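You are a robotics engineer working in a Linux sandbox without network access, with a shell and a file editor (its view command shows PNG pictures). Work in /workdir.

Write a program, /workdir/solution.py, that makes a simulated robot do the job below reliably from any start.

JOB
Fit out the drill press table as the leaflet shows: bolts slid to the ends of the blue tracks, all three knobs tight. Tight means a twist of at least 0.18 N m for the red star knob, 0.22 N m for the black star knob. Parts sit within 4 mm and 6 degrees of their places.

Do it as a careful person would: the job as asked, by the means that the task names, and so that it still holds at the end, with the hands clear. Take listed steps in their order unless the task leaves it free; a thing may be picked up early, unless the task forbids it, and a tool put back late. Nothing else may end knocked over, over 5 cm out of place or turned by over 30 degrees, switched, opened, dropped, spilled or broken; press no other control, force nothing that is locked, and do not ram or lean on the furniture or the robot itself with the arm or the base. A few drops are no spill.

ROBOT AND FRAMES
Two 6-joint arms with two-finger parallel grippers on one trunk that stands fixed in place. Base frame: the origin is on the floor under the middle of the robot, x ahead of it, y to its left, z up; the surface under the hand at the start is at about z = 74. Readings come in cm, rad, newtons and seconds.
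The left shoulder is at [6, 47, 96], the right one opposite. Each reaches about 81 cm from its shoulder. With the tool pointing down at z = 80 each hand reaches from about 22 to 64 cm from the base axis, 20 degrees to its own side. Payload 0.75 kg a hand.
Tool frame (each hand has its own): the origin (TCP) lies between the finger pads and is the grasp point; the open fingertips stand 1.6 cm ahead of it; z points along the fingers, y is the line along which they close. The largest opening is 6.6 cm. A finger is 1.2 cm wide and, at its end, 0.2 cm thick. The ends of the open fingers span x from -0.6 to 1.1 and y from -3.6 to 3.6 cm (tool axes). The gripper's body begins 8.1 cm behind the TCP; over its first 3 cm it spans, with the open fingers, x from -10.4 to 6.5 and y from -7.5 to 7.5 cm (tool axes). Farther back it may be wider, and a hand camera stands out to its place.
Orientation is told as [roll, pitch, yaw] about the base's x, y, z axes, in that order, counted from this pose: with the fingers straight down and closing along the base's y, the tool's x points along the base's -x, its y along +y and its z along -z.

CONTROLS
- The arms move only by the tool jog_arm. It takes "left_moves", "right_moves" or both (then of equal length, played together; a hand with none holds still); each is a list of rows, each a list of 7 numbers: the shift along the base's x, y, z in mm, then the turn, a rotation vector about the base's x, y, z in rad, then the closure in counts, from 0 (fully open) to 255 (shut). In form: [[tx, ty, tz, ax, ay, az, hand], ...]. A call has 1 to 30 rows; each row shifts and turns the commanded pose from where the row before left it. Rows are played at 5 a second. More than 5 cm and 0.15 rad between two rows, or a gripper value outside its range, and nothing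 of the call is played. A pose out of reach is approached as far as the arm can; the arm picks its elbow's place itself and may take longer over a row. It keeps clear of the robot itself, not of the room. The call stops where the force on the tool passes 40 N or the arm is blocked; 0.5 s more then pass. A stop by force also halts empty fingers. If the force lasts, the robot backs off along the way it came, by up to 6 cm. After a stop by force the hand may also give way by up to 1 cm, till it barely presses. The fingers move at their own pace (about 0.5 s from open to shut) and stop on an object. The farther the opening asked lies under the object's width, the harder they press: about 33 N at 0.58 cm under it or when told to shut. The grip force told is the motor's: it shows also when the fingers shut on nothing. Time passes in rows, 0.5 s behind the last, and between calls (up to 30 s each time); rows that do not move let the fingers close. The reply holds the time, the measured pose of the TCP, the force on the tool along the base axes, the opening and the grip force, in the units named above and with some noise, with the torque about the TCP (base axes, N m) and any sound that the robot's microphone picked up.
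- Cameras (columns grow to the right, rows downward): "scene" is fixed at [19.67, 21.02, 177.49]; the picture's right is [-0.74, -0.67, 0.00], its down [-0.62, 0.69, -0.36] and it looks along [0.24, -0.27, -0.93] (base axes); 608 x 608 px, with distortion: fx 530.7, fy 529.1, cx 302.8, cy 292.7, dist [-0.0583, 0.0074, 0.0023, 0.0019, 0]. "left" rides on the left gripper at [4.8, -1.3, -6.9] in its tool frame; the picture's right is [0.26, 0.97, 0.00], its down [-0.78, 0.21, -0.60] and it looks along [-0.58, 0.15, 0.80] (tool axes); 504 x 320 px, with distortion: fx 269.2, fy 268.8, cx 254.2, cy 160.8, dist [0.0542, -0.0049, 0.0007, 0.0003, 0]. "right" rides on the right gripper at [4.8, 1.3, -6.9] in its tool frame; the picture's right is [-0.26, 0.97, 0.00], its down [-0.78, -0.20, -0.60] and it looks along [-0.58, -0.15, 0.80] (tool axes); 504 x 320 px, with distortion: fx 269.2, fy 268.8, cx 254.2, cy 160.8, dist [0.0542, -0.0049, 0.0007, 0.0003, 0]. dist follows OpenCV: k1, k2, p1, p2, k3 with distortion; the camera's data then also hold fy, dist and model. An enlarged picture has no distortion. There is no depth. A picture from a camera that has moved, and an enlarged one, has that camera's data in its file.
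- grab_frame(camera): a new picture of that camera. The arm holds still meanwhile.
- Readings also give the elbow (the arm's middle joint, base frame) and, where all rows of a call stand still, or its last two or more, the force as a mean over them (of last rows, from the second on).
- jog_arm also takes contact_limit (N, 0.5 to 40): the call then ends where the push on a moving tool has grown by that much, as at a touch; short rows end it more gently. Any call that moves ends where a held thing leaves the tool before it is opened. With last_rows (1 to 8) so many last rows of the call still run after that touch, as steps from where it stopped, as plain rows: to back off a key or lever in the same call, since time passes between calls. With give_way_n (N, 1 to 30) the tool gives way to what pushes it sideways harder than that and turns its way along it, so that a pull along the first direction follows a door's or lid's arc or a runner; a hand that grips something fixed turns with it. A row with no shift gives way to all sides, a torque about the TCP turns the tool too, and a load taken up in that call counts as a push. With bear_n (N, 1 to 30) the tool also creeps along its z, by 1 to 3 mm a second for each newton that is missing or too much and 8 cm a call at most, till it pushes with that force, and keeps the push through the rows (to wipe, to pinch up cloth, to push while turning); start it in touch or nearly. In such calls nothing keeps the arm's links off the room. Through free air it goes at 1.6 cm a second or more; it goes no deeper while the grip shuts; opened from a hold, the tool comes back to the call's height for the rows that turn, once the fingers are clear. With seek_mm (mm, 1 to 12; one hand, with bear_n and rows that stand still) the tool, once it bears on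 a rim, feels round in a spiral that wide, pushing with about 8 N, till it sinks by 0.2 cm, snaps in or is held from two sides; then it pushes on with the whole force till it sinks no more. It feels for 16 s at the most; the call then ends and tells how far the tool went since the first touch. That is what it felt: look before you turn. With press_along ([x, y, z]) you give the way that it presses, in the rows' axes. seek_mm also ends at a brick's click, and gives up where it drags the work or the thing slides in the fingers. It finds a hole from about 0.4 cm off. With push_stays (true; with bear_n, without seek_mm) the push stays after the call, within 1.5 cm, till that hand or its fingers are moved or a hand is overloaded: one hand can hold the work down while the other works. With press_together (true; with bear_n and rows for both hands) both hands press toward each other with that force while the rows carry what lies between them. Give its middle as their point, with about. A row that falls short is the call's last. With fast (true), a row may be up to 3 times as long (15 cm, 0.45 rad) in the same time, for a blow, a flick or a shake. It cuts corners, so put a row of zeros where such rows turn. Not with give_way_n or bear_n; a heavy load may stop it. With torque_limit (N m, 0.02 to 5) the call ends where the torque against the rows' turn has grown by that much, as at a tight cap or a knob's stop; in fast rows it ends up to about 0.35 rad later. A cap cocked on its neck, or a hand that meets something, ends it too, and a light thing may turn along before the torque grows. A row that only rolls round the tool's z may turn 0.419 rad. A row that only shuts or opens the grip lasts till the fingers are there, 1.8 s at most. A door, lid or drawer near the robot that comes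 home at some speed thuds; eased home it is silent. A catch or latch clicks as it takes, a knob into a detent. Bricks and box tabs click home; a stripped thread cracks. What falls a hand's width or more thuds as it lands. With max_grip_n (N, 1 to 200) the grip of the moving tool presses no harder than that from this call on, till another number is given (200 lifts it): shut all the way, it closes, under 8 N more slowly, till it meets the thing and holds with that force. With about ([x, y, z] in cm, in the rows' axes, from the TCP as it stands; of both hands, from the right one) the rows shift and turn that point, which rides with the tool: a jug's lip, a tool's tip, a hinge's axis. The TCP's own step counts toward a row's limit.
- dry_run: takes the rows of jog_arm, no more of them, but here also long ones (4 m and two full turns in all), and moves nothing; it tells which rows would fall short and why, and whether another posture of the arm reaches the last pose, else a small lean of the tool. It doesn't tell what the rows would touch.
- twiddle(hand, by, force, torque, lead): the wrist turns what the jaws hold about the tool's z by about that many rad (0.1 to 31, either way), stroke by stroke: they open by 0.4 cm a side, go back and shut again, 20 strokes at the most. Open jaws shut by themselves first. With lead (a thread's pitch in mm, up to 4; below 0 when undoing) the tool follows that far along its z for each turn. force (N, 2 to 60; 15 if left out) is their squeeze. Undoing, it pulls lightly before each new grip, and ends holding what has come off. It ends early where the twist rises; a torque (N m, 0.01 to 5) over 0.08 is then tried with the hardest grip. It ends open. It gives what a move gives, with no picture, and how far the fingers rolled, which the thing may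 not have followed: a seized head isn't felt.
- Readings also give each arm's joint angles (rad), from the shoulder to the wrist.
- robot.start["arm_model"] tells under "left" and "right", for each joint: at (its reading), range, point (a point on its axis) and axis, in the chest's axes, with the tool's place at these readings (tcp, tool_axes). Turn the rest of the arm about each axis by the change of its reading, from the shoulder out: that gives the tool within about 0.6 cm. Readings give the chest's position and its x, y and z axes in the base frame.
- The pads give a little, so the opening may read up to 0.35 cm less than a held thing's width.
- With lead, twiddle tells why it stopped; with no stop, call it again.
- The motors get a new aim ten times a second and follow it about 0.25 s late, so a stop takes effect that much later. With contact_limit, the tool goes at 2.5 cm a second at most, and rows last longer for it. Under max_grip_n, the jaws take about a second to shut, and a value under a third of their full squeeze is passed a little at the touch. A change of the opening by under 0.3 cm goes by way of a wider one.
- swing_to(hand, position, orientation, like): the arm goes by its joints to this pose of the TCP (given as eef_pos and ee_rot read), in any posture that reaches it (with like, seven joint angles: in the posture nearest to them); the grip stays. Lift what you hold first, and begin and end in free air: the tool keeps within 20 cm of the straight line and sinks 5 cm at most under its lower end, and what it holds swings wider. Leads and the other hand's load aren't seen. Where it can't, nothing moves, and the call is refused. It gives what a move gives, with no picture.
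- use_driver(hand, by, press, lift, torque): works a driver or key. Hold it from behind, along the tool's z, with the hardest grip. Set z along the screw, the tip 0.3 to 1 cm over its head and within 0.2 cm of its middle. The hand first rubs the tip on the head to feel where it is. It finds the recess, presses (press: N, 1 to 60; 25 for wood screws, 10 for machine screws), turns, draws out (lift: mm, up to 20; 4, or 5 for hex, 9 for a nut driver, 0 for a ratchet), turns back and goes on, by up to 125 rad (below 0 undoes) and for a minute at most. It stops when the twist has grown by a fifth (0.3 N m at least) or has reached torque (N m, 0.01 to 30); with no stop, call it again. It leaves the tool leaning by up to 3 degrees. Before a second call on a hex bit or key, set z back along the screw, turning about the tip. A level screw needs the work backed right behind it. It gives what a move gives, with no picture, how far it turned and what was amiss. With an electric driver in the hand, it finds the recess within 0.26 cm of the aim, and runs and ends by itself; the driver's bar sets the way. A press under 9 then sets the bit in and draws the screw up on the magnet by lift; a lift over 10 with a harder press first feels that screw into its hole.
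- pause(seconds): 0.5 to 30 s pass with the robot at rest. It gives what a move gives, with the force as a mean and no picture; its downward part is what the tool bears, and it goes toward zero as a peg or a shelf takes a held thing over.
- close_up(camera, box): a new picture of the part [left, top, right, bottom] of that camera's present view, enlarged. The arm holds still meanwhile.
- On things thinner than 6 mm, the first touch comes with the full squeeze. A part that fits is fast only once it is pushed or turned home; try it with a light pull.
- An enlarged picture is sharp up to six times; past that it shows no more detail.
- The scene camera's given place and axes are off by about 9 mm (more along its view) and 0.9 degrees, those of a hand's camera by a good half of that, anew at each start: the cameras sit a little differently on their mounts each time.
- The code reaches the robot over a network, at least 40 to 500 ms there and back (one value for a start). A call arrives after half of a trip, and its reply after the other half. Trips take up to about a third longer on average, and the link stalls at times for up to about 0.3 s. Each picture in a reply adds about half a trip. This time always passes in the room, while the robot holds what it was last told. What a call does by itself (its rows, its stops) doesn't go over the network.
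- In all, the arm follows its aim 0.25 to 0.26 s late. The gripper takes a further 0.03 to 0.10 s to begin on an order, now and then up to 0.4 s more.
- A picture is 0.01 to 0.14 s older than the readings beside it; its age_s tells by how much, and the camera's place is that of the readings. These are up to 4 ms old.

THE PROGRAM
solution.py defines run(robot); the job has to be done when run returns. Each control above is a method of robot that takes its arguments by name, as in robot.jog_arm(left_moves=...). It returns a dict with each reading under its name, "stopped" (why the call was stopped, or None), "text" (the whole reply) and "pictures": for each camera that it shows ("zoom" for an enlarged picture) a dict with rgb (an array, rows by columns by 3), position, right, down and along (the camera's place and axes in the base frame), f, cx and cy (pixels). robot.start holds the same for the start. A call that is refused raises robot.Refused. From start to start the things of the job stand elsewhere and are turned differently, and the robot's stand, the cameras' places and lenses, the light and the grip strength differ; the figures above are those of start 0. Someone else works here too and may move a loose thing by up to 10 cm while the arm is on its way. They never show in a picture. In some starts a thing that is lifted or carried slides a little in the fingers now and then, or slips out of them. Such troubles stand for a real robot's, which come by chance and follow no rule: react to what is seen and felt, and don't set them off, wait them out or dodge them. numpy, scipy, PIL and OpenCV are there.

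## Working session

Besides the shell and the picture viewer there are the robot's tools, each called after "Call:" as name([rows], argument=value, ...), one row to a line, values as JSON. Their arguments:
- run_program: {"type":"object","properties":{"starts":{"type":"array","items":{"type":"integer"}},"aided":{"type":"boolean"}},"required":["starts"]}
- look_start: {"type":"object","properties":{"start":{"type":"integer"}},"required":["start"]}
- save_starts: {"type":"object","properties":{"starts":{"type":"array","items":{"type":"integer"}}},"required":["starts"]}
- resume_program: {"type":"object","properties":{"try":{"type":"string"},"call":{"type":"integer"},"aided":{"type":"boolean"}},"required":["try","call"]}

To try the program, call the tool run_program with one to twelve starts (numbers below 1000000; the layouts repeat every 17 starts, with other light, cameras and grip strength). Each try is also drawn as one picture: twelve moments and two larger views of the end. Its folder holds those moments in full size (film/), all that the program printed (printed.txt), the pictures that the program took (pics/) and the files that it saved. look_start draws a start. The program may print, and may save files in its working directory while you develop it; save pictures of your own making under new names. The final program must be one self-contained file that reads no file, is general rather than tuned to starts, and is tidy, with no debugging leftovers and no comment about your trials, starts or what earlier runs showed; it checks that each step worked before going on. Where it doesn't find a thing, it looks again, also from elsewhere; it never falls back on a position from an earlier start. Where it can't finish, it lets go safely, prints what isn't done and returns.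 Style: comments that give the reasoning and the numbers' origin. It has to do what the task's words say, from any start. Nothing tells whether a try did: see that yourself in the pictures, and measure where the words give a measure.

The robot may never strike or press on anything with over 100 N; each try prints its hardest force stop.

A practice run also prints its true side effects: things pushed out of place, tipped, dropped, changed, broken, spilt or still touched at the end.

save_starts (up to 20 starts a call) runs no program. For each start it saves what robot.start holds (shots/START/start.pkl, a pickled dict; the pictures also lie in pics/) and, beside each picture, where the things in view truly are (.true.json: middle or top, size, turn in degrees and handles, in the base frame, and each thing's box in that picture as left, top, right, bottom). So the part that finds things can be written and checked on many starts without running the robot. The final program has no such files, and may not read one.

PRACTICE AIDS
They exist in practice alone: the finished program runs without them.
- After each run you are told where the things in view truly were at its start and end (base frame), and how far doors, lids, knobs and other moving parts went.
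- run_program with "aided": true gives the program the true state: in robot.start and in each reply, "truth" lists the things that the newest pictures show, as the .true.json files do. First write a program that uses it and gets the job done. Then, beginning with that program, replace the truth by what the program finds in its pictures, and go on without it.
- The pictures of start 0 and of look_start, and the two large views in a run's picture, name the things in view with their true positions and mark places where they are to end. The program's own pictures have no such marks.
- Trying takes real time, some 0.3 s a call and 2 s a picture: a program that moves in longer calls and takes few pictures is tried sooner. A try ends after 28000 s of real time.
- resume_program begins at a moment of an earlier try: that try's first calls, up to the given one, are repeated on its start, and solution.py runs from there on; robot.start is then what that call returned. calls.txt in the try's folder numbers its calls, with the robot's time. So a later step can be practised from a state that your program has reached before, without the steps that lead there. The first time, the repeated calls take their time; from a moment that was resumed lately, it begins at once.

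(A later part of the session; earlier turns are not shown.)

```bash
cd /workdir && ls && wc -l src/* && cat src/k_job.py
```

```text
__pycache__
build.sh
pics
resume.sh
runs
shots
solution.py
src
start0
tmp
   121 src/a_base.py
   155 src/b_solid.py
   123 src/c_parts.py
   212 src/d_edges.py
   164 src/dev.py
   173 src/e_belief.py
    28 src/exp13.py
    21 src/exp14.py
    23 src/exp15.py
    65 src/exp6.py
    22 src/exp7.py
    25 src/exp8.py
    34 src/exp9.py
   315 src/f_arm.py
    86 src/g_search.py
   252 src/h_cell.py
   329 src/i_handle.py
   152 src/j_plan.py
   417 src/k_job.py
  2717 total


# ---------------------------------------------------------------- the job

WRIST = 2.62  # strokes of five sixths of a turn, within the last joint's range of 3.05
TIGHT = 0.4  # N m as read: the task's 0.22, the wrist's friction of up to 0.1, and some to spare


class Job(Planner):
    """The leaflet's steps."""

    def __init__(self, robot):
        super().__init__(robot)
        add, around = self.add, range(0, 360, 15)
        # The table is gripped by the strip between its pocket and its front edge.
        strip = POCKET_Y - POCKET_WIDTH / 2 - TRACK_MOUTH
        self.table = add(Part, "table", TABLE, strip, (0, TRACK_MOUTH + strip / 2, 2.0), 1.55,
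                         (0, 180))
        self.board = add(Thing, "hardware board", BOARD)
        self.fence = add(Fence, "fence", FENCE, 4.0, (0, 0, 2.6), 1.6, (0, 180), detour=2.0,
                         cants=CANTS)
        self.insert = add(Part, "insert", INSERT, 5.6, (0, 0, 1.1), 0.55, (0, 90, 180, 270))
        self.block = add(Part, "stop block", STOP_BLOCK, 3.6, (0, 0, 3.35), 2.5, (90, 270),
                         cants=CANTS)
        # A knob is held in two opposite hollows, on the axis that the wrist turns about.
        self.knobs = [add(Knob, name, shape, width, (0, 0, 1.55), 0.75, range(0, 360, 60), side=0)
                      for name, shape, width in [("black knob", BLACK_KNOB, 3.55)] * 2
                      + [("red knob", RED_KNOB, 2.65)]]
        self.bolts = [add(Bolt, "bolt", BOLT, 0.79, (0, 0, 4.6), 3.6, around, opening=2.8,
                          detour=3.0) for _ in range(2)]
        # A washer overhangs its rib on two sides; there the fingers get past it.
        self.washers = [add(Part, "washer", WASHER, 2.4, (0, 0, WASHER_TOP / 2), -0.42,
                            (60, 90, 120, 240, 270, 300), side=0.5, opening=3.8, detour=3.0)
                        for _ in range(2)]
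        self.leaflet = add(Leaflet, "leaflet", LEAFLET)
        self.parts = [*self.bolts, self.insert, self.fence, *self.washers, *self.knobs[:2],
                      self.block, self.knobs[2]]
        self.undone = list(self.parts)
        for parts, places, z in ((self.bolts, BOLT_PLACES, BOLT_SEAT),
                                 (self.washers, WASHER_PLACES, RIB_TOP)):
            for part, x in zip(parts, places):
                part.put(shift(x, 0, z), part.resting(0.1) * (1, 1, 1, 1, 1, 0.5), self.board)
        self.prior = self.belief.P.copy()

    def assign_seats(self):
        """Of two like parts, the one that lies farther left goes to the track farther left."""
        def leftward(parts):
            return sorted(parts, key=lambda part: part.pose()[1, 3])

        table, fence = self.table, self.fence
        tracks = np.array([-TRACK_X, TRACK_X]) * (1 if table.pose()[1, 0] > 0 else -1)
        fence_top = TABLE_TOP + FENCE_TOP - CHANNEL_FLOOR  # above a bolt's foot
        free = BOLT_LENGTH - fence_top  # of a bolt, above the fence
        for x, bolt, washer, knob in zip(tracks, leftward(self.bolts), leftward(self.washers),
                                         leftward(self.knobs[:2])):
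            bolt.seat = Seat(table, shift(x, FENCE_Y, CHANNEL_FLOOR))
            bolt.entrance = Seat(table, shift(x, TRACK_MOUTH - HEAD_LENGTH / 2 - 0.3,
                                              (CHANNEL_FLOOR + CHANNEL_ROOF - HEAD_HEIGHT) / 2))
            washer.seat = Seat(bolt, shift(z=fence_top), free)
            knob.seat = Seat(bolt, shift(z=fence_top + WASHER_TOP), free - WASHER_TOP, upright=True)
        depth = TABLE_TOP - POCKET_FLOOR
        self.insert.seat = Seat(table, shift(0, POCKET_Y, POCKET_FLOOR), depth, depth)
        fence.seat = Seat(table, shift(0, FENCE_Y, TABLE_TOP), FENCE_TOP + free)
        # The block's legs meet the fence first, and its bore the stud 0.6 cm later.
        self.block.seat = Seat(fence, shift(STUD_X, 0, FENCE_TOP - BLOCK_ROOF), BLOCK_ROOF,
                               BLOCK_ROOF, trial=1.15)
        block_top = FENCE_TOP + BLOCK_TOP - BLOCK_ROOF
        self.knobs[2].seat = Seat(fence, shift(STUD_X, 0, block_top), STUD_TOP - block_top,
                                  upright=True)

    # ---- getting ready

    def survey(self):
        """Find everything. Seeing the same things from the hands calibrates the arms."""
        # One thing mistaken bends all calibrations, so each try starts from nothing.
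        self.belief.x, self.belief.P = np.zeros(len(self.prior)), self.prior.copy()
        loose = [thing for thing in self.things if not thing.parent and thing is not self.leaflet]
        for thing in loose:
            thing.known = False
        for arm in self.arms:
            self.park(arm)
        for arm in self.arms:
            if not any(self.calibrate(arm) for _ in range(3)):
                raise Failed(f"the {arm.side} camera does not show its fingers")
        self.find([self.leaflet], needed=False)
        self.find(loose)
        for arm in self.arms:
            own = min((self.fence, self.board),
                      key=lambda thing: norm(thing.pose()[:3, 3] - arm.chain.shoulder))
            for thing in (self.table, own):
                self.hover(arm, thing)
                picture = arm.picture()
                if self.fit(picture, thing, 0.6, (*thing.moves(), thing.resting(2))) is False:
                    raise Lost(thing)
                self.gauge(picture)
        self.assign_seats()

    def place_table(self):
        """Slide the table to where the hands reach its seats, after clearing the way."""
        for _ in range(8):
            way, blocking = self.route()
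            if not blocking and not way.any():
                return
            for part in blocking:
                self.set_aside(part, *self.detours(part, way))
            if not blocking:
                self.pull(way)
        raise Failed("the table does not get to its place")

    def pull(self, way):
        """Slide the table along its way, as far as one hand reaches."""
        table = self.table
        places = spread_over(table.pose(), way)
        worst = np.maximum.accumulate(self.holding(table, places), 1)
        if np.isinf(worst[:, :3].min((0, 2))).any():
            return self.hook(way[:7][-1])
        arm, last = self.fetch(table, places, worst - 0.3 * np.arange(len(way))[:, None])
        if norm(step_of(inv(places[0]) @ table.pose())[:3]) < 1.5:
            poses = spread_over(arm.pose(), way[:last + 1])
            if arm.follow([arm.joints_for(T) for T in poses], 1.5):
                lag = (poses[-1] - arm.pose())[:3, 3]  # the table's drag holds the hand back
                arm.proceed(shift(*lag[:2]) @ poses[-1], 1.5)
        T = table.pose()
        self.let_go(arm, Seat(None, level(*T[:2, 3], BENCH, yaw_of(T))), table.resting(0.7))
        self.hover(arm, table)
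        self.spot(arm.picture(), table)

    def hook(self, by):
        """Drag the table with shut fingers in its pocket, when its front strip is out of reach."""
        table = self.table
        arm = self.nearest(table)
        self.hover(arm, table)
        self.spot(arm.picture(), table)
        place = apply(table.pose(), (0, POCKET_Y, POCKET_FLOOR + 0.3))
        poses = np.array([pointing(place, arm.bearing(place), lean) @ shift(*-TIP_ENDS.mean(0))
                          for lean in LEANS])
        strain = arm.chain.strain(poses)
        if np.isinf(strain.min()):
            raise Failed("the table is out of reach")
        T = poses[strain.argmin()]
        arm.grip(0)
        self.travel(arm, shift(z=3) @ T)
        arm.settle(T, TIP * UP, 0.2)
        table.put(shift(*by) @ table.pose(), table.resting(1.5))
        arm.proceed(shift(*by + 2.3 * unit(by)) @ T, 1.5)  # the fingers start 2.3 cm from the wall
        arm.relax()
        arm.follow(arm.line(shift(z=4) @ arm.pose()), 1.5)
        arm.grip(OPENING)
        self.relocate(table)

    def set_aside(self, part, spots, costs):
        """Set a part down on the best of these spots."""
        table = self.table.pose()
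        arm, k = self.fetch(part, shift(z=0.6) @ spots, costs)
        seat = (Seat(self.table, inv(table) @ spots[k]) if spots[k, 2, 3] > BENCH + 1
                else Seat(None, spots[k]))
        self.lower(arm, seat)
        self.let_go(arm, seat, part.resting(0.25))
        self.inspect(arm, part)

    def bring(self, part):
        """Get a part into a hand that can take it to its seat, if need be by a detour."""
        seat = part.entrance or part.seat
        for detours_made in range(3):
            targets = seat.pose(z=seat.entry + 0.5) @ part.turns
            seating = self.seating(part, self.table.pose()[None])[:, 0]
            direct = self.choose(part, targets, seating)[3] - part.detour - 2 * detours_made
            if direct < 0:
                break
            spots, costs = self.detours(part, np.zeros((1, 3)))
            if direct <= self.choose(part, shift(z=0.6) @ spots, costs)[3]:
                break
            self.set_aside(part, spots, costs)
        return self.fetch(part, targets, seating)[0]

    # ---- the steps

    def feed(self, bolt):
        """Bring a bolt's head into the mouth of its track, and slide it on.

        The head has only 1 mm of play up and down. But its nose fits 3.5 mm deep
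        between the lips. So it comes down through them at a slant, which leaves
        3 mm of play, lands on the channel's floor, and goes on from that height.
        """
        arm, seat = self.bring(bolt), bolt.entrance
        facing = self.aim(arm, seat, 0)

        def goal(forward, up):
            return seat.pose(0, forward, up) @ facing @ inv(bolt.local())

        mouth = seat.pose(y=HEAD_LENGTH / 2 + 1.5)[:3, 3]
        self.travel(arm, arm.drawn_in(goal(next(
            (y for y in (-0.7, 2, 4, 6) if arm.sees(goal(y, 4), mouth)), 9), 4)))
        self.watch(arm, seat)
        slant, foot = 0.6, bolt.local()[:3, 3]
        back = UP - slant * self.table.pose()[:3, 1]
        for landing in (0.68, 0.68, 0.55, 0.85, 0.68):  # the nose is at the mouth at 0.3
            arm.settle(goal(landing - 1.3 * slant, 1.2), foot, 0.1, back=back)
            self.watch(arm, seat, 8)
            depth = -0.4  # the floor is at -0.1; the rest presses on it with 2 N
            arm.glide(goal(landing, -0.1), foot, -0.1 - depth, back)
            for _ in range(2):
                if seat.miss(bolt)[2] > 0.05:  # the arm lags, or the head lies on the lips
                    depth -= min(seat.miss(bolt)[2] + 0.1, 0.35)
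                    arm.proceed(goal(landing + 0.2, depth), 0.3)
            if abs(seat.miss(bolt)[2] + 0.1) < 0.25:
                arm.proceed(goal(1.9, depth), 0.5)
                inside = goal(3.5, depth)
                self.watch(arm, seat, 8)
                if seat.miss(bolt)[1] > 1.0 and seat.miss(bolt)[2] < 0.3:  # on the lips: 0.7
                    return self.slide(arm, inside)
            arm.follow(arm.line(arm.drawn_in(goal(-0.5, seat.miss(bolt)[2]))), 1.0)
        raise Failed("the bolt does not go into its track")

    def slide(self, arm, T):
        """Slide the held part along the tracks till the hand is at T, and let it stand there."""
        part = arm.held
        arm.proceed(T)
        short = min(part.seat.miss(part)[1], 0)
        self.let_go(arm, Seat(self.table, part.seat.local @ shift(y=short)),
                    SEATED * ((0.5, 3, 1, 3, 3, 3) if part.entrance else (0.5, 1, 1, 0.2, 0.2, 0.5)))
        self.inspect(arm, part)

    def push_home(self, part):
        """Slide a bolt, or the fence with both bolts, to the end of the tracks."""
        for pushes in range(4):
            if not part.engaged() or part.seated() and (pushes or part.short() < 0.2):
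                return
            along = self.table.pose()[:3, 1]
            places = spread_over(part.pose(), np.outer(
                np.linspace(0, -part.seat.miss(part)[1], 8), along))
            worst = np.maximum.accumulate(self.holding(part, places), 1)
            arm, last = self.fetch(part, places, worst - 0.5 * np.arange(8)[:, None])
            # Aiming 0.6 cm too far presses it home with 3 N, less than slides the table.
            left = (0.6 - part.seat.miss(part)[1]) * last / 7
            self.slide(arm, shift(*left * along + 0.08 * UP) @ arm.pose())

    def fit_bolt(self, bolt):
        if not bolt.engaged():
            self.feed(bolt)
        self.push_home(bolt)

    def fit_plain(self, part):
        if part.parent in self.arms or not (part.seated() or part.engaged()):
            arm = self.bring(part)
            self.lower(arm, part.seat)
            self.let_go(arm, part.seat)
            self.inspect(arm, part)

    def fit_fence(self, fence):
        self.fit_plain(fence)
        if fence.engaged():
            for bolt in self.bolts:  # from now on they go where the fence goes
                bolt.put(inv(fence.seat.local) @ bolt.seat.local, SEATED * (0.5, 0.5, 1, 1, 1, 1),
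                         fence)
            self.push_home(fence)

    @staticmethod
    def stroke(arm, push):
        """Turn the held knob on, to the wrist's end or till it resists. True once it is tight."""
        goal = arm.joints_for(shift(*push - 0.1 * UP) @ arm.pose())  # it sinks by the pitch
        goal[5] = WRIST
        for _ in range(4):
            if arm.q[5] > WRIST or arm.follow([goal], torque_limit=0.12) and arm.twist() < 0.15:
                break
            # The twist then grows by 1 N m to the radian, and reads up to 0.05 N m off.
            twists = [0.0, 0.0]
            while (arm.q[5] < WRIST + 0.3 and len(twists) < 40
                   and (len(twists) < 7 or max(twists[-2:]) > 0.12)):
                arm.roll(0.04 if twists[-1] < 0.28 else 0.02)
                twists.append(arm.twist())
                # A twist that levels off just short of it means a weak grip slipping round.
                if np.mean(twists[-3:]) > TIGHT or sum(twists[-12:]) / 12 > 0.8 * TIGHT:
                    return True
        return False

    def regrip(self, arm):
        """Let the knob stand on its thread, turn the wrist back above it, and take it again."""
        knob, seat = arm.held, arm.held.seat
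        height = np.clip(seat.miss(knob)[2], 0, seat.entry)
        arm.relax()
        self.release(arm, Seat(seat.host, seat.local @ shift(z=height)),
                     SEATED * (1, 1, 5, 2, 2, 3), OPENING)
        arm.follow(arm.line(shift(z=1.6) @ arm.pose()), 1.5)
        arm.roll(-np.round((arm.q[5] + WRIST) / knob.shape.period) * knob.shape.period)
        picture = arm.picture()
        self.spot(picture, seat.host, needed=False)
        if not self.fit(picture, knob, 0.3, np.outer((0, 1), [0.3, 0.3, 0.3, 0.05, 0.05, 0.2]),
                        moved=0.55):
            raise Lost(knob)
        knob.grip = min(np.flatnonzero(~knob.leaning), key=lambda grip: norm(
            arm.miss(knob.pose() @ knob.grips[grip], knob.pad())[3:]))
        arm.settle(knob.pose() @ knob.grips[knob.grip], knob.pad(), (0.1, 0.1, 0.2), 3)
        if not self.shut(arm, knob):
            raise Lost(knob)

    def take_hold(self, knob):
        """Grip a knob that is on its thread."""
        here = knob.pose()[None]
        return self.fetch(knob, here, self.holding(knob, here, upright=True))[0]

    def fit_knob(self, knob):
        # The first knob fixes the fence for good. Till then, any stroke may slide it back.
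        fence, first = self.fence, knob is self.knobs[0]
        if first and knob.parent not in self.arms:
            self.push_home(fence)
        if knob.engaged():
            arm = self.take_hold(knob)
        else:
            arm = self.bring(knob)
            self.lower(arm, knob.seat)
        push = np.zeros(3)  # none while the thread has yet to catch
        for _ in range(20):  # twice as many strokes as the thread is long
            if self.stroke(arm, push):
                break
            self.regrip(arm)
            if first and not fence.seated():
                raise Failed("the fence has slid back")
            push = 0.3 * first * self.table.pose()[:3, 1]  # 1.5 N towards the track's end
        else:
            raise Failed(f"the {knob.name} does not get tight")
        self.let_go(arm, knob.seat, SEATED * (1, 1, 1, 1, 1, 20))
        self.inspect(arm, knob)
        if first and not fence.seated():
            self.take_hold(knob).roll(-1.5)
            raise Failed("the fence was clamped out of place, and is loose again")

    def fit_part(self, part):
        steps = {Bolt: self.fit_bolt, Fence: self.fit_fence, Knob: self.fit_knob}
        steps.get(type(part), self.fit_plain)(part)
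        if not part.seated():
            raise Failed(f"the {part.name} does not sit in its place")
        self.undone.remove(part)

    # ---- when a step fails

    def relocate(self, thing):
        """Find a thing again: where it was thought to be, in its seat, or anywhere."""
        before, places = thing.pose(), [Seat(thing.parent, thing.local())]
        if self.recognise(thing):
            if norm((thing.pose() - before)[:3, 3]) < 0.7:
                thing.least -= 0.08  # it was there all along, and may merely show badly
            return
        if thing.parent:  # what it lies on may have been taken for being where it is not
            self.find(thing.supports()[-1:])
        if isinstance(thing, Part) and thing.origin and thing.seat:
            places.append(thing.seat)
        for place in places[not thing.parent:]:
            thing.put(place.local, thing.resting(0.15), place.host)
            if self.recognise(thing):
                return
        thing.put(places[0].local, thing.resting(0.15), places[0].host)
        self.find([thing])
        if norm((thing.pose() - before)[:3, 3]) < 0.7:
            thing.least -= 0.08

    def recover(self):
        """Let go of what cannot be lifted, and find again whatever is in doubt."""
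        self.free_hands()
        for thing in self.things:
            if thing.doubted and thing.parent not in self.arms:
                self.relocate(thing)

    def free_hands(self):
        for arm in self.arms:
            part = arm.held
            if not part:
                arm.grip(OPENING)
            elif part is self.table or part.engaged():
                host = part.seat and part.seat.host
                self.let_go(arm, Seat(host, inv(host.pose()) @ part.pose() if host
                                      else part.pose()), part.resting(0.3))

    def set_all_aside(self):
        for arm in self.arms:
            if arm.held:
                self.set_aside(arm.held, *self.detours(arm.held, np.zeros((1, 3))))

    def attempt(self, step, *details):
        """Do a step, with up to seven more tries. Every third one begins with a new grip."""
        for failures in range(8):
            try:
                if failures:
                    self.recover()
                if failures in (3, 6):
                    self.set_all_aside()
                return step(*details)
            except Failed as trouble:
                if failures == 7:
                    raise
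                print(f"Trying again: {trouble}.")

    def do(self):
        self.attempt(self.survey)
        self.attempt(self.place_table)
        for part in self.parts:
            self.attempt(self.fit_part, part)

    def withdraw(self):
        """Set down whatever a hand still holds, and fold both arms."""
        with contextlib.suppress(Failed, self.robot.Refused):
            self.free_hands()
            self.set_all_aside()
        for arm in self.arms:
            with contextlib.suppress(Failed, self.robot.Refused):
                self.park(arm)


def run(robot):
    job = Job(robot)
    try:
        job.do()
    except (Failed, robot.Refused) as trouble:
        print(f"Giving up: {trouble}.")
    job.withdraw()
    print("Not done: " + ", ".join(part.name for part in job.undone) if job.undone
          else "All parts are in place and the knobs are tight.")
```

```bash
cd /workdir && cat src/i_handle.py src/j_plan.py
```

```text
# ---------------------------------------------------------------- picking and placing

LEANS = np.radians([0, 10, 18, 25, 31, 36])  # a leaning tool reaches up to 12 cm farther
# A part with only one pair of faces to grip may lie where leaning gains nothing. Canted
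# across those faces, the tool reaches 4 cm farther; that is good enough to fetch it closer.
CANTS = (0, 0.2, -0.2)
SEATED = np.array([0.1, 0.1, 0.03, 0.005, 0.005, 0.02])  # the play of a part in its seat
# What a held part may have done between the pads, along and about level axes with y
# through the pads: nothing, slid straight down, shifted and swung, and that by far.
SLIP = np.array([0.3, 0.02, 0.3, 0.008, 0.08, 0.008])
SLIPS = 0.04 * SLIP, np.array([0.02, 0.01, 0.45, 0.004, 0.01, 0.004]), SLIP, 3 * SLIP
# Where to aim in turn, in cm, when a part does not go in: within the fits' chamfers.
FEELERS = 0.12 * np.array([(0, 0), (0, 0), (1, 0), (-1, 0), (0, 1), (0, -1)])


class Part(Thing):
    """A thing that is handled, and the ways in which the fingers may hold it.

    The pads close over width, on the point middle, side cm to the camera's side
    of the TCP. The fingertips then reach down to the height toe. Setting the
    part down on its way counts as much as detour in strain.
    """

    def __init__(self, belief, name, shape, width, middle, toe, headings, side=0.3,
                 opening=OPENING, detour=1.0, cants=(0,)):
        self.width, self.opening, self.detour = width, opening, detour
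        cant, heading, lean = np.array(list(itertools.product(cants, headings, LEANS))).T
        bite = (middle[2] - toe - (TIP_ENDS[1, 0] - side) * np.sin(lean)) / np.cos(lean)
        self.usual = np.array(middle), toe, np.array(
            [pointing(middle, h, a) @ pose(turn([c, 0, 0])) @ shift(-side, 0, b - TIP)
             for h, a, c, b in zip(np.radians(heading), lean, cant, bite)])
        self.leaning, self.canted = lean > 0, cant != 0
        self.turns = np.array([level(0, 0, 0, a) for a in np.arange(0, 6.2, shape.period)])
        self.seat = self.entrance = None  # where it belongs, and where it is put in
        self.grip = self.origin = None  # the number of the last grip, and where that took it from
        super().__init__(belief, name, shape)

    def put(self, base, spread, parent=None):
        super().put(base, spread, parent)
        if not isinstance(parent, Arm):
            (middle, toe, grips), up = self.usual, self.higher()
            self.middle, self.toe, self.grips = middle + up * UP, toe + up, shift(z=up) @ grips

    def on_board(self):
        return isinstance(self.parent, Thing) and self.parent.shape is BOARD

    def higher(self):
        """How much higher than usual it is gripped here. Only the board leaves room below."""
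        return 0 if self.on_board() else max(0, -self.usual[1] - 0.03)

    def put_back(self):
        """A part that has left the fingers is first looked for where it was taken from."""
        self.put(self.origin.local, self.resting(0.2), self.origin.host)

    def pad(self):
        """The point of the tool that grips it."""
        return apply(inv(self.grips[self.grip]), self.middle)

    def askew(self, yaw):
        """How much of a turn counts. A star or a ring may be turned anyhow."""
        return wrap(yaw, self.shape.period) * (self.shape.period > 1.1)

    def mishap(self):
        """The spread of its pose if it has shifted or tipped as it was let go of."""
        return np.array([0.4, 0.4, 0.4, 0.1, 0.1, 0.1])

    def engaged(self):
        """Whether it is caught in its seat, and so cannot be lifted."""
        return False

    def seated(self):
        """Whether it is in its seat, with room to spare on the task's 4 mm and 6 degrees."""
        miss = self.seat.miss(self)
        return norm(miss[:3]) < 0.3 and norm(miss[3:]) < 0.08


class Knob(Part):
    def engaged(self):
        x, y, z = self.seat.miss(self)[:3]
        return np.hypot(x, y) < 0.4 and -0.5 < z < self.seat.entry


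class Bolt(Part):
    def engaged(self):
        if not self.seat:
            return False
        x, y, z = self.seat.miss(self)[:3]
        return np.hypot(x, z) < 0.5 and 0.5 > y > TRACK_MOUTH - FENCE_Y - 0.5

    def short(self):
        return -self.seat.miss(self)[1]

    def seated(self):
        """The track sets its turn, and the fence will stand it upright."""
        return norm(self.seat.miss(self)[:3]) < 0.3 and self.short() < 0.17

    def higher(self):
        """Pushed along the track by its top, it would tip and jam."""
        return -1.8 * self.engaged()

    def moves(self):
        """Its pocket holds it, and so does the fence. In the track it can only slide."""
        still, nudged = super().moves()
        if isinstance(self.parent, Fence):
            return still / 4, still
        return still, (self.resting(0.15) if self.on_board() else
                       self.resting(0.05) + (0, 3, 0, 0, 0, 0) if self.engaged() else nudged)


class Fence(Part):
    def engaged(self):
        """So near to its place, it can only be down with the bolts in its holes."""
        if not self.seat:
            return False
        x, y, z = self.seat.miss(self)[:3]
        return np.hypot(x, z) < 0.8 and -3 < y < 0.8

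    def short(self):
        """How far the worse of its two bolts is from the end of its track."""
        miss = self.seat.miss(self)
        return TRACK_X * abs(miss[5]) - miss[1]

    def seated(self):
        return self.engaged() and self.short() < 0.32

    def moves(self):
        still, nudged = super().moves()
        return (still * (0.3, 1, 1, 1, 1, 1), nudged * (0.03, 0.6, 1, 1, 1, 0.6)
                ) if self.engaged() else (still, nudged)

    def mishap(self):
        return self.moves()[1]


class Seat:
    """A place on a host, or on the bench.

    A part meets it entry cm above the place, and is clearly in trial cm further
    down. Beside the place, the host rises ground cm above the part's foot.
    """

    def __init__(self, host, local, entry=0.0, ground=0.0, trial=0.5, upright=False):
        self.host, self.local, self.upright = host, local, upright
        self.entry, self.ground, self.trial = entry, ground, trial

    def pose(self, x=0.0, y=0.0, z=0.0):
        return (self.host.pose() if self.host else np.eye(4)) @ self.local @ shift(x, y, z)

    def on_table(self):
        """Its pose in the table's axes, once its host is in place."""
        return self.host.seat.on_table() @ self.local if self.host.seat else self.local

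    def miss(self, part):
        """How far a part is shifted and turned from here."""
        T = inv(self.pose()) @ part.pose()
        return step_of(T @ level(0, 0, 0, part.askew(yaw_of(T)) - yaw_of(T)))


class Handler(Cell):
    """Picks parts up and sets them down, guided by the hand's camera."""

    def holding(self, part, places, upright=False, margin=0.7):
        """The strain of holding a part at these places: by arm, place and grip."""
        poses = places[..., None, :, :] @ part.grips
        cost = np.array([arm.chain.strain(poses, margin) for arm in self.arms])
        return np.where(part.leaning & upright, np.inf, cost + 2 * part.canted)

    def has_room(self, part, T, points):
        return self.clearance(T, part.opening, points) > 0.75

    def picking(self, part):
        """The strain of taking hold of a part, by arm and grip; endless where there is no room."""
        here, points = part.pose(), self.obstacles()
        cost = self.holding(part, here)
        if part.parent in self.arms:
            cost[:] = np.inf
            cost[self.arms.index(part.parent), part.grip] = 0
        else:
            cost[:, [not self.has_room(part, here @ grip, points) for grip in part.grips]] = np.inf
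        return cost

    def choose(self, part, targets, costs):
        """The best arm, target and grip for which there is room, and their cost.

        The costs are those of holding the part at the targets: by arm, target and grip.
        """
        total, points = costs + self.picking(part)[:, None], self.obstacles(part)
        for index in np.argsort(total, None)[:min(600, np.isfinite(total).sum())]:
            a, target, g = np.unravel_index(index, total.shape)
            T = shift(z=max(0, -part.toe)) @ targets[target] @ part.grips[g]
            if self.has_room(part, T, points):
                return self.arms[a], target, g, total.flat[index]
        return None, None, None, np.inf

    def fetch(self, part, targets, costs):
        """Pick a part up for the best of the targets. Returns the arm and the target's number."""
        for _ in range(4):
            arm, target, grip = self.choose(part, targets, costs)[:3]
            if not arm:
                raise Failed(f"no hand can take the {part.name} where it has to go")
            part.grip = grip
            if arm.held or self.grasp(arm, part):
                return arm, target
        raise Failed(f"the {part.name} could not be gripped")

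    def grasp(self, arm, part):
        """Shut the fingers on a part. False if it was elsewhere, or they missed it."""
        planned, grip, pad = part.pose(), part.grips[part.grip], part.pad()

        def stayed():
            moved = step_of(inv(planned) @ part.pose())
            return norm(moved[:3]) < 1.2 and abs(moved[5]) < 0.25

        self.travel(arm, arm.drawn_in(planned @ grip @ shift(1.5, 0, -7)))
        arm.grip(part.opening)
        self.spot(arm.picture(), part)
        if not stayed():
            return False
        # Look again with the fingertips just above it, where little is left to go wrong.
        arm.settle(shift(z=part.shape.high[2] - part.toe + 0.9) @ part.pose() @ grip, pad, 0.15)
        self.spot(arm.picture(apply(part.pose(), part.middle), 2 * part.shape.radius + 4),
                  part, close=True)
        if not stayed():
            return False
        arm.settle(part.pose() @ grip, pad, (0.14, 0.14, 0.1), 3)
        if norm(arm.miss(part.pose() @ grip, pad)[:3]) > 0.3 or not self.shut(arm, part):
            return False
        # How it sits in the fingers is measured before the lift, so that a slip will show.
        self.fit(arm.picture(apply(part.pose(), part.middle), 2 * part.shape.radius + 4), part, 0.55)
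        return True

    @staticmethod
    def shut(arm, part):
        """If the fingers meet the part, it rides in the hand from now on, squared up by the pads."""
        arm.grip(0)
        if not -0.5 < arm.gap - part.width < 0.5:
            arm.grip(part.opening)
            return False
        seen, grip = inv(arm.pose()) @ part.pose(), part.grips[part.grip]
        held = pose(turn([0, turn_of((seen @ grip)[:3, :3])[1], 0]) @ grip[:3, :3].T)
        held[:3, 3] = apply(seen, part.middle) * (1, 0, 1) - held[:3, :3] @ part.middle
        arm.held, part.origin = part, Seat(part.parent, part.local())
        part.put(held, np.zeros(6), arm)
        part.loosen([0.1, 0.04, 0.05, 0.015 + 0.1 * part.canted[part.grip], 0.02, 0.03],
                    arm.pose() @ shift(*part.pad()))
        return True

    def watch(self, arm, seat, size=None):
        """Look at the held part and at its seat, since either may have moved."""
        part = arm.held
        picture = arm.picture(apply(part.pose(), part.shape.high[2] / 3 * UP) if size else None, size)
        pads = level(*apply(arm.pose(), part.pad()), np.arctan2(*arm.pose()[:2, 1] * (-1, 1)))
        if (not self.fit(picture, part, part.least, SLIPS, pads, moved=0.55)
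                and seat in (part.seat, part.entrance)):  # it can be set aside without that
            raise Failed(f"the {part.name} is not to be made out in the hand")
        if seat.host:
            self.spot(picture, seat.host, close=bool(size), needed=False)

    def aim(self, arm, seat, lift):
        """Of the part's turns that look alike, the one that is held best above its seat."""
        poses = seat.pose(z=lift) @ arm.held.turns @ inv(arm.held.local())
        costs = arm.chain.strain(poses)
        if np.isinf(costs.min()):
            raise Failed(f"the hand does not reach the {arm.held.name}'s place")
        return arm.held.turns[costs.argmin()]

    def lower(self, arm, seat):
        """Guide the held part into its seat, down to where it is to be let go."""
        part, size = arm.held, 2 * arm.held.shape.radius + 4
        facing = self.aim(arm, seat, seat.entry)

        def goal(height, aside=(0, 0)):
            return seat.pose(*aside, height) @ facing @ inv(part.local())

        def below(height):
            self.watch(arm, seat, size)
            return seat.miss(part)[2] < height

        self.travel(arm, arm.drawn_in(goal(seat.entry + 4)))
        self.watch(arm, seat)
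        for aside in FEELERS:
            arm.settle(goal(seat.entry + 0.7, aside), part.local()[:3, 3])
            self.watch(arm, seat, size)
            # A knob stops on its thread, all else before the fingertips touch down.
            toe = apply(inv(part.local()), TIP_ENDS)[:, 2].min()
            end = seat.entry - 0.1 if seat.upright else max(0, seat.ground + 0.2 - toe)
            depth = seat.entry - end
            arm.glide(goal(seat.entry, aside), part.local()[:3, 3], min(depth + 0.1, seat.trial))
            if not below(seat.entry - seat.trial + 0.3 if depth > 0.25 else end + 0.35):
                continue
            if depth < seat.trial:
                return
            arm.proceed(goal(end - 0.1, aside))
            if below(end + 0.35):
                return
        raise Failed(f"the {part.name} does not go into its place")

    @staticmethod
    def release(arm, seat, spread, gap):
        """Open the fingers; the part should now lie in this seat."""
        part = arm.held
        arm.held, part.doubted = None, True
        yaw = yaw_of(inv(seat.pose()) @ part.pose())
        part.put(seat.local @ level(0, 0, 0, yaw - part.askew(yaw)), spread, seat.host)
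        arm.grip(gap)

    def let_go(self, arm, seat, spread=SEATED):
        arm.relax()
        # Fingertips that reach below a part may touch its seat, and would drag that along.
        self.release(arm, seat, spread, arm.held.width + (0.7 if arm.held.toe < 0 else 1.6))
        arm.follow(arm.line(shift(z=4) @ arm.pose()), 1.5)
        arm.grip(OPENING)

    def inspect(self, arm, part):
        """Measure where a part has come to lie, in a close-up with it just above the fingertips."""
        middle = apply(part.pose(), part.shape.high[2] / 2 * UP)
        x, _, z = apply(inv(arm.pose()), middle)
        far = max(z + 1.5, part.shape.radius + 4)
        arm.follow(arm.line(arm.drawn_in(arm.pose() @ shift(x + 0.36 * far - 2.3, 0, z - far))))
        if part.parent:  # only a wide picture tells whether the table has been pushed along
            self.table.loosen(self.table.resting(0.2))
            self.spot(arm.picture(), part.parent, needed=False)
        picture = arm.picture(middle, 2 * part.shape.radius + 6)
        for support in part.supports()[::-1] or [self.table]:
            self.fit(picture, support, 0.55)
        if not self.fit(picture, part, 0.5, (np.zeros(6), part.mishap()), moved=0.6):
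            raise Lost(part)


# ---------------------------------------------------------------- planning

YAWS = np.arange(12) * np.pi / 6  # at which a part may be set down
FOOTPRINT = rectangle(-14, 14, -9.5, 9.5)
# Before each track's mouth, a bolt and the fingers on it need a lane.
LANES = [rectangle(x - 2.5, x + 2.5, TRACK_MOUTH - 4.5, TRACK_MOUTH) for x in (-TRACK_X, TRACK_X)]


def outside(points, box):
    """The level distance of points from a rectangle that lies along their axes."""
    return norm(np.maximum(0, np.maximum(box[0] - points[..., :2], points[..., :2] - box[2])))


class Planner(Handler):
    """Decides where the table goes, and where parts are set down on their way."""

    STRIDE = 1.5  # cm between the table's possible places

    def bench_room(self, points):
        """How far points lie inside the bench's edge."""
        return inset(points, apply(self.camera.pose(), self.outline))

    def seating(self, part, tables, margin=0.7):
        """The strain at a part's seat, for each pose of the table: by arm, pose, turn and grip."""
        seat = part.entrance or part.seat
        local = seat.on_table() @ shift(z=seat.entry)
        cost = self.holding(part, (tables @ local)[:, None] @ part.turns, seat.upright, margin)
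        if part.entrance:  # a bolt comes from 1.5 cm before it, and goes 3.5 cm in with this grip
            before, inside, home = (
                self.holding(part, (tables @ X)[:, None] @ part.turns, False, margin)
                for X in (local @ shift(y=-1.5), local @ shift(y=3.5), part.seat.on_table()))
            cost = np.maximum(before, inside) + 0.5 * home.min((0, 2, 3), keepdims=True)
        return np.where(part.canted, np.inf, cost)

    @staticmethod
    def rests(part):
        """Poses on the table's top, in its axes, at which a part can change hands or grips.

        They lie on the wood between tracks and pocket, and on the insert once that is in.
        """
        bolts = grid((-TRACK_X, TRACK_X), (FENCE_Y,))[:, 0] + (TABLE_TOP + 0.1) * UP
        middle = part.shape.top[norm(part.shape.top[:, :2]) < 5]  # the fence's ends may overhang
        rests = [level(x, y, TABLE_TOP, yaw) for x in (-12.2, -6.6, 0, 6.6, 12.2)
                 for y in (-6.6, POCKET_Y) if x or y < POCKET_Y or part.shape not in (BOLT, INSERT)
                 for yaw in YAWS]
        return np.array([T for T in rests if outside(apply(T, middle), FOOTPRINT).max() < 1
                         and part.shape.hull.distance(apply(inv(T), bolts)) > 2])

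    def onward(self, part, table, margin):
        """The strain of seating a held part, at once or by way of a rest: by arm and grip."""
        seating = self.seating(part, table[None], margin).min(2)
        resting = self.holding(part, table @ self.rests(part), margin=margin + 0.7)
        anew = (resting + seating).min((0, 2)) + part.detour
        return np.minimum(seating[:, 0], (resting + anew[:, None]).min(1))

    def prospect(self, part):
        """The strain of picking a part up, when what crowds it now may be gone."""
        picking = np.minimum(self.picking(part), self.holding(part, part.pose()) + 2)
        return picking if np.isfinite(picking).any() else np.full(picking.shape, 9.0)

    def spots(self, part, reserved):
        """Poses at which a part can be set down on the bench, with room for the fingers."""
        places = grid(np.arange(20, 60, 2.0), np.arange(-54, 55, 2.0)).reshape(-1, 3) + BENCH * UP
        foot = part.shape.top[::len(part.shape.top) // 40] * (1, 1, 0)
        tree, found = cKDTree(np.r_[self.obstacles(part), reserved][:, :2]), []
        for yaw in YAWS:
            feet = places[:, None] + apply(level(0, 0, 0, yaw), foot)
            free = ((tree.query(feet[..., :2])[0].min(1) > 3.5 - 0.1 * part.shape.radius)
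                    & (self.bench_room(feet).min(1) > 2))
            found.append(spread_over(level(0, 0, 0, yaw), places[free]))
        return np.concatenate(found)

    def detours(self, part, way):
        """Spots clear of the table's way, and the strain of going by each to the part's seat."""
        ground = np.concatenate([grid(*(np.linspace(*box[[0, 2], i], 15) for i in (0, 1)))
                                 for box in (FOOTPRINT, *LANES)]).reshape(-1, 3)
        table = self.table.pose()
        spots = self.spots(part, (apply(table, ground) + way[:, None]).reshape(-1, 3))
        if not way.any():  # on a table that is to move, it would be in the pulling hand's way
            spots = np.r_[spots, table @ self.rests(part)]
        holding = self.holding(part, spots, margin=1.4)
        onward = self.onward(part, shift(*way[-1]) @ table, 0.7)
        onward = np.minimum((holding + onward[:, None]).min((0, 2)), 50)
        far = norm(spots[:, :2, 3] - part.pose()[:2, 3])
        return spots, holding + (onward + 0.005 * far)[:, None]

    def route(self):
        """The best way to slide the table, as level shifts, and the parts that lie in that way."""
        T, stride = self.table.pose(), self.STRIDE
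        cells = grid(np.arange(-19, 8), np.arange(-26, 27))
        shifts, here = stride * cells, (19, 26)
        moved = norm(shifts) > 0

        def distance(thing, boxes):
            points = apply(inv(T), apply(thing.pose(), thing.shape.top))
            points = points[thing.shape.top[:, 2] < 6]
            return np.array([np.min([outside(points - s @ T[:3, :3], box) for box in boxes])
                             for s in shifts.reshape(-1, 3)]).reshape(moved.shape)

        # What a place costs. One that is still to be reached needs 1 cm more of room.
        corners = apply(T, np.c_[FOOTPRINT, np.zeros(4)])
        over = np.maximum(0, -self.bench_room(corners + shifts[:, :, None]).min(-1))
        cost = np.where(over < 4.5 - moved, 0.4 * over, np.inf) + 0.7 * moved
        things = [t for t in self.things if t.known and t.parent is None and t is not self.table]
        prices = np.array([t.detour if isinstance(t, Part) else 1e3 for t in things])
        room = np.array([distance(t, [FOOTPRINT]) for t in things])
        wanted = np.minimum(np.where(prices < 1e3, 3.0, 2.0), room[:, here[0], here[1]] - 0.3)
        touched = room < wanted[:, None, None]
        blocking = np.array([distance(t, LANES) <= 0.7 * moved for t in things])
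        cost[(touched | blocking)[prices == 1e3].any(0)] = np.inf
        margins = np.where(moved, 1.6, 0.8)

        # The parts' strain is first bounded from below, as if each could change grips in the air.
        prospects, bound = [(part, self.prospect(part)) for part in self.undone], cost.copy()
        for (part, picking), margin in itertools.product(prospects[::-1], (1.6, 0.8)):
            fresh = np.isfinite(bound) & (margins == margin)
            seating = self.seating(part, spread_over(T, shifts[fresh]), margin).min(2)
            bound[fresh] += np.minimum((seating + picking[:, None]).min((0, 2)),
                                       seating.min((0, 2)) + picking.min() + part.detour)

        pulling = self.holding(self.table, spread_over(T, shifts.reshape(-1, 3)))
        gripped = np.isfinite(pulling.min((0, 2))).reshape(moved.shape)

        def ways(cell):
            """Ways to a place, straight or with one corner: their cost, and what they hit."""
            end = shifts[cell]
            for via in (end / 2, *(axis * (end @ axis) for axis in (*np.eye(3)[:2], *T.T[:2, :3]))):
                length = norm(via) + norm(end - via)
                way = np.r_[np.linspace(0 * via, via, int(norm(via)) + 2),
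                            np.linspace(via, end, int(norm(end - via)) + 2)[1:]]
                at = tuple(np.clip(np.rint(way[:, :2] / stride).astype(int) + here, 0,
                                   np.array(moved.shape) - 1).T)
                hit = touched[:, at[0], at[1]].any(1) | blocking[:, cell[0], cell[1]]
                if not length or gripped[cell] and over[at].max() < 4.5:
                    yield (prices @ hit + 0.03 * length + 0.5 * (~gripped[at]).sum(), way,
                           [t for t, h in zip(things, hit) if h])

        options = [(cell, *way) for cell in map(tuple, np.argwhere(np.isfinite(bound)))
                   for way in sorted(ways(cell), key=lambda way: way[0])[:1]]
        best, result = 1e3, None
        for cell, price, *plan in sorted(options, key=lambda o: bound[o[0]] + o[1]):
            if bound[cell] + price < best:
                table = shift(*shifts[cell]) @ T
                total = cost[cell] + price + sum((picking + self.onward(
                    part, table, margins[cell])).min() for part, picking in prospects)
                if total < best:
                    best, result = total, plan
        if result is None:
            raise Failed("there is no place for the table where the hands reach all its seats")
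        return result
```

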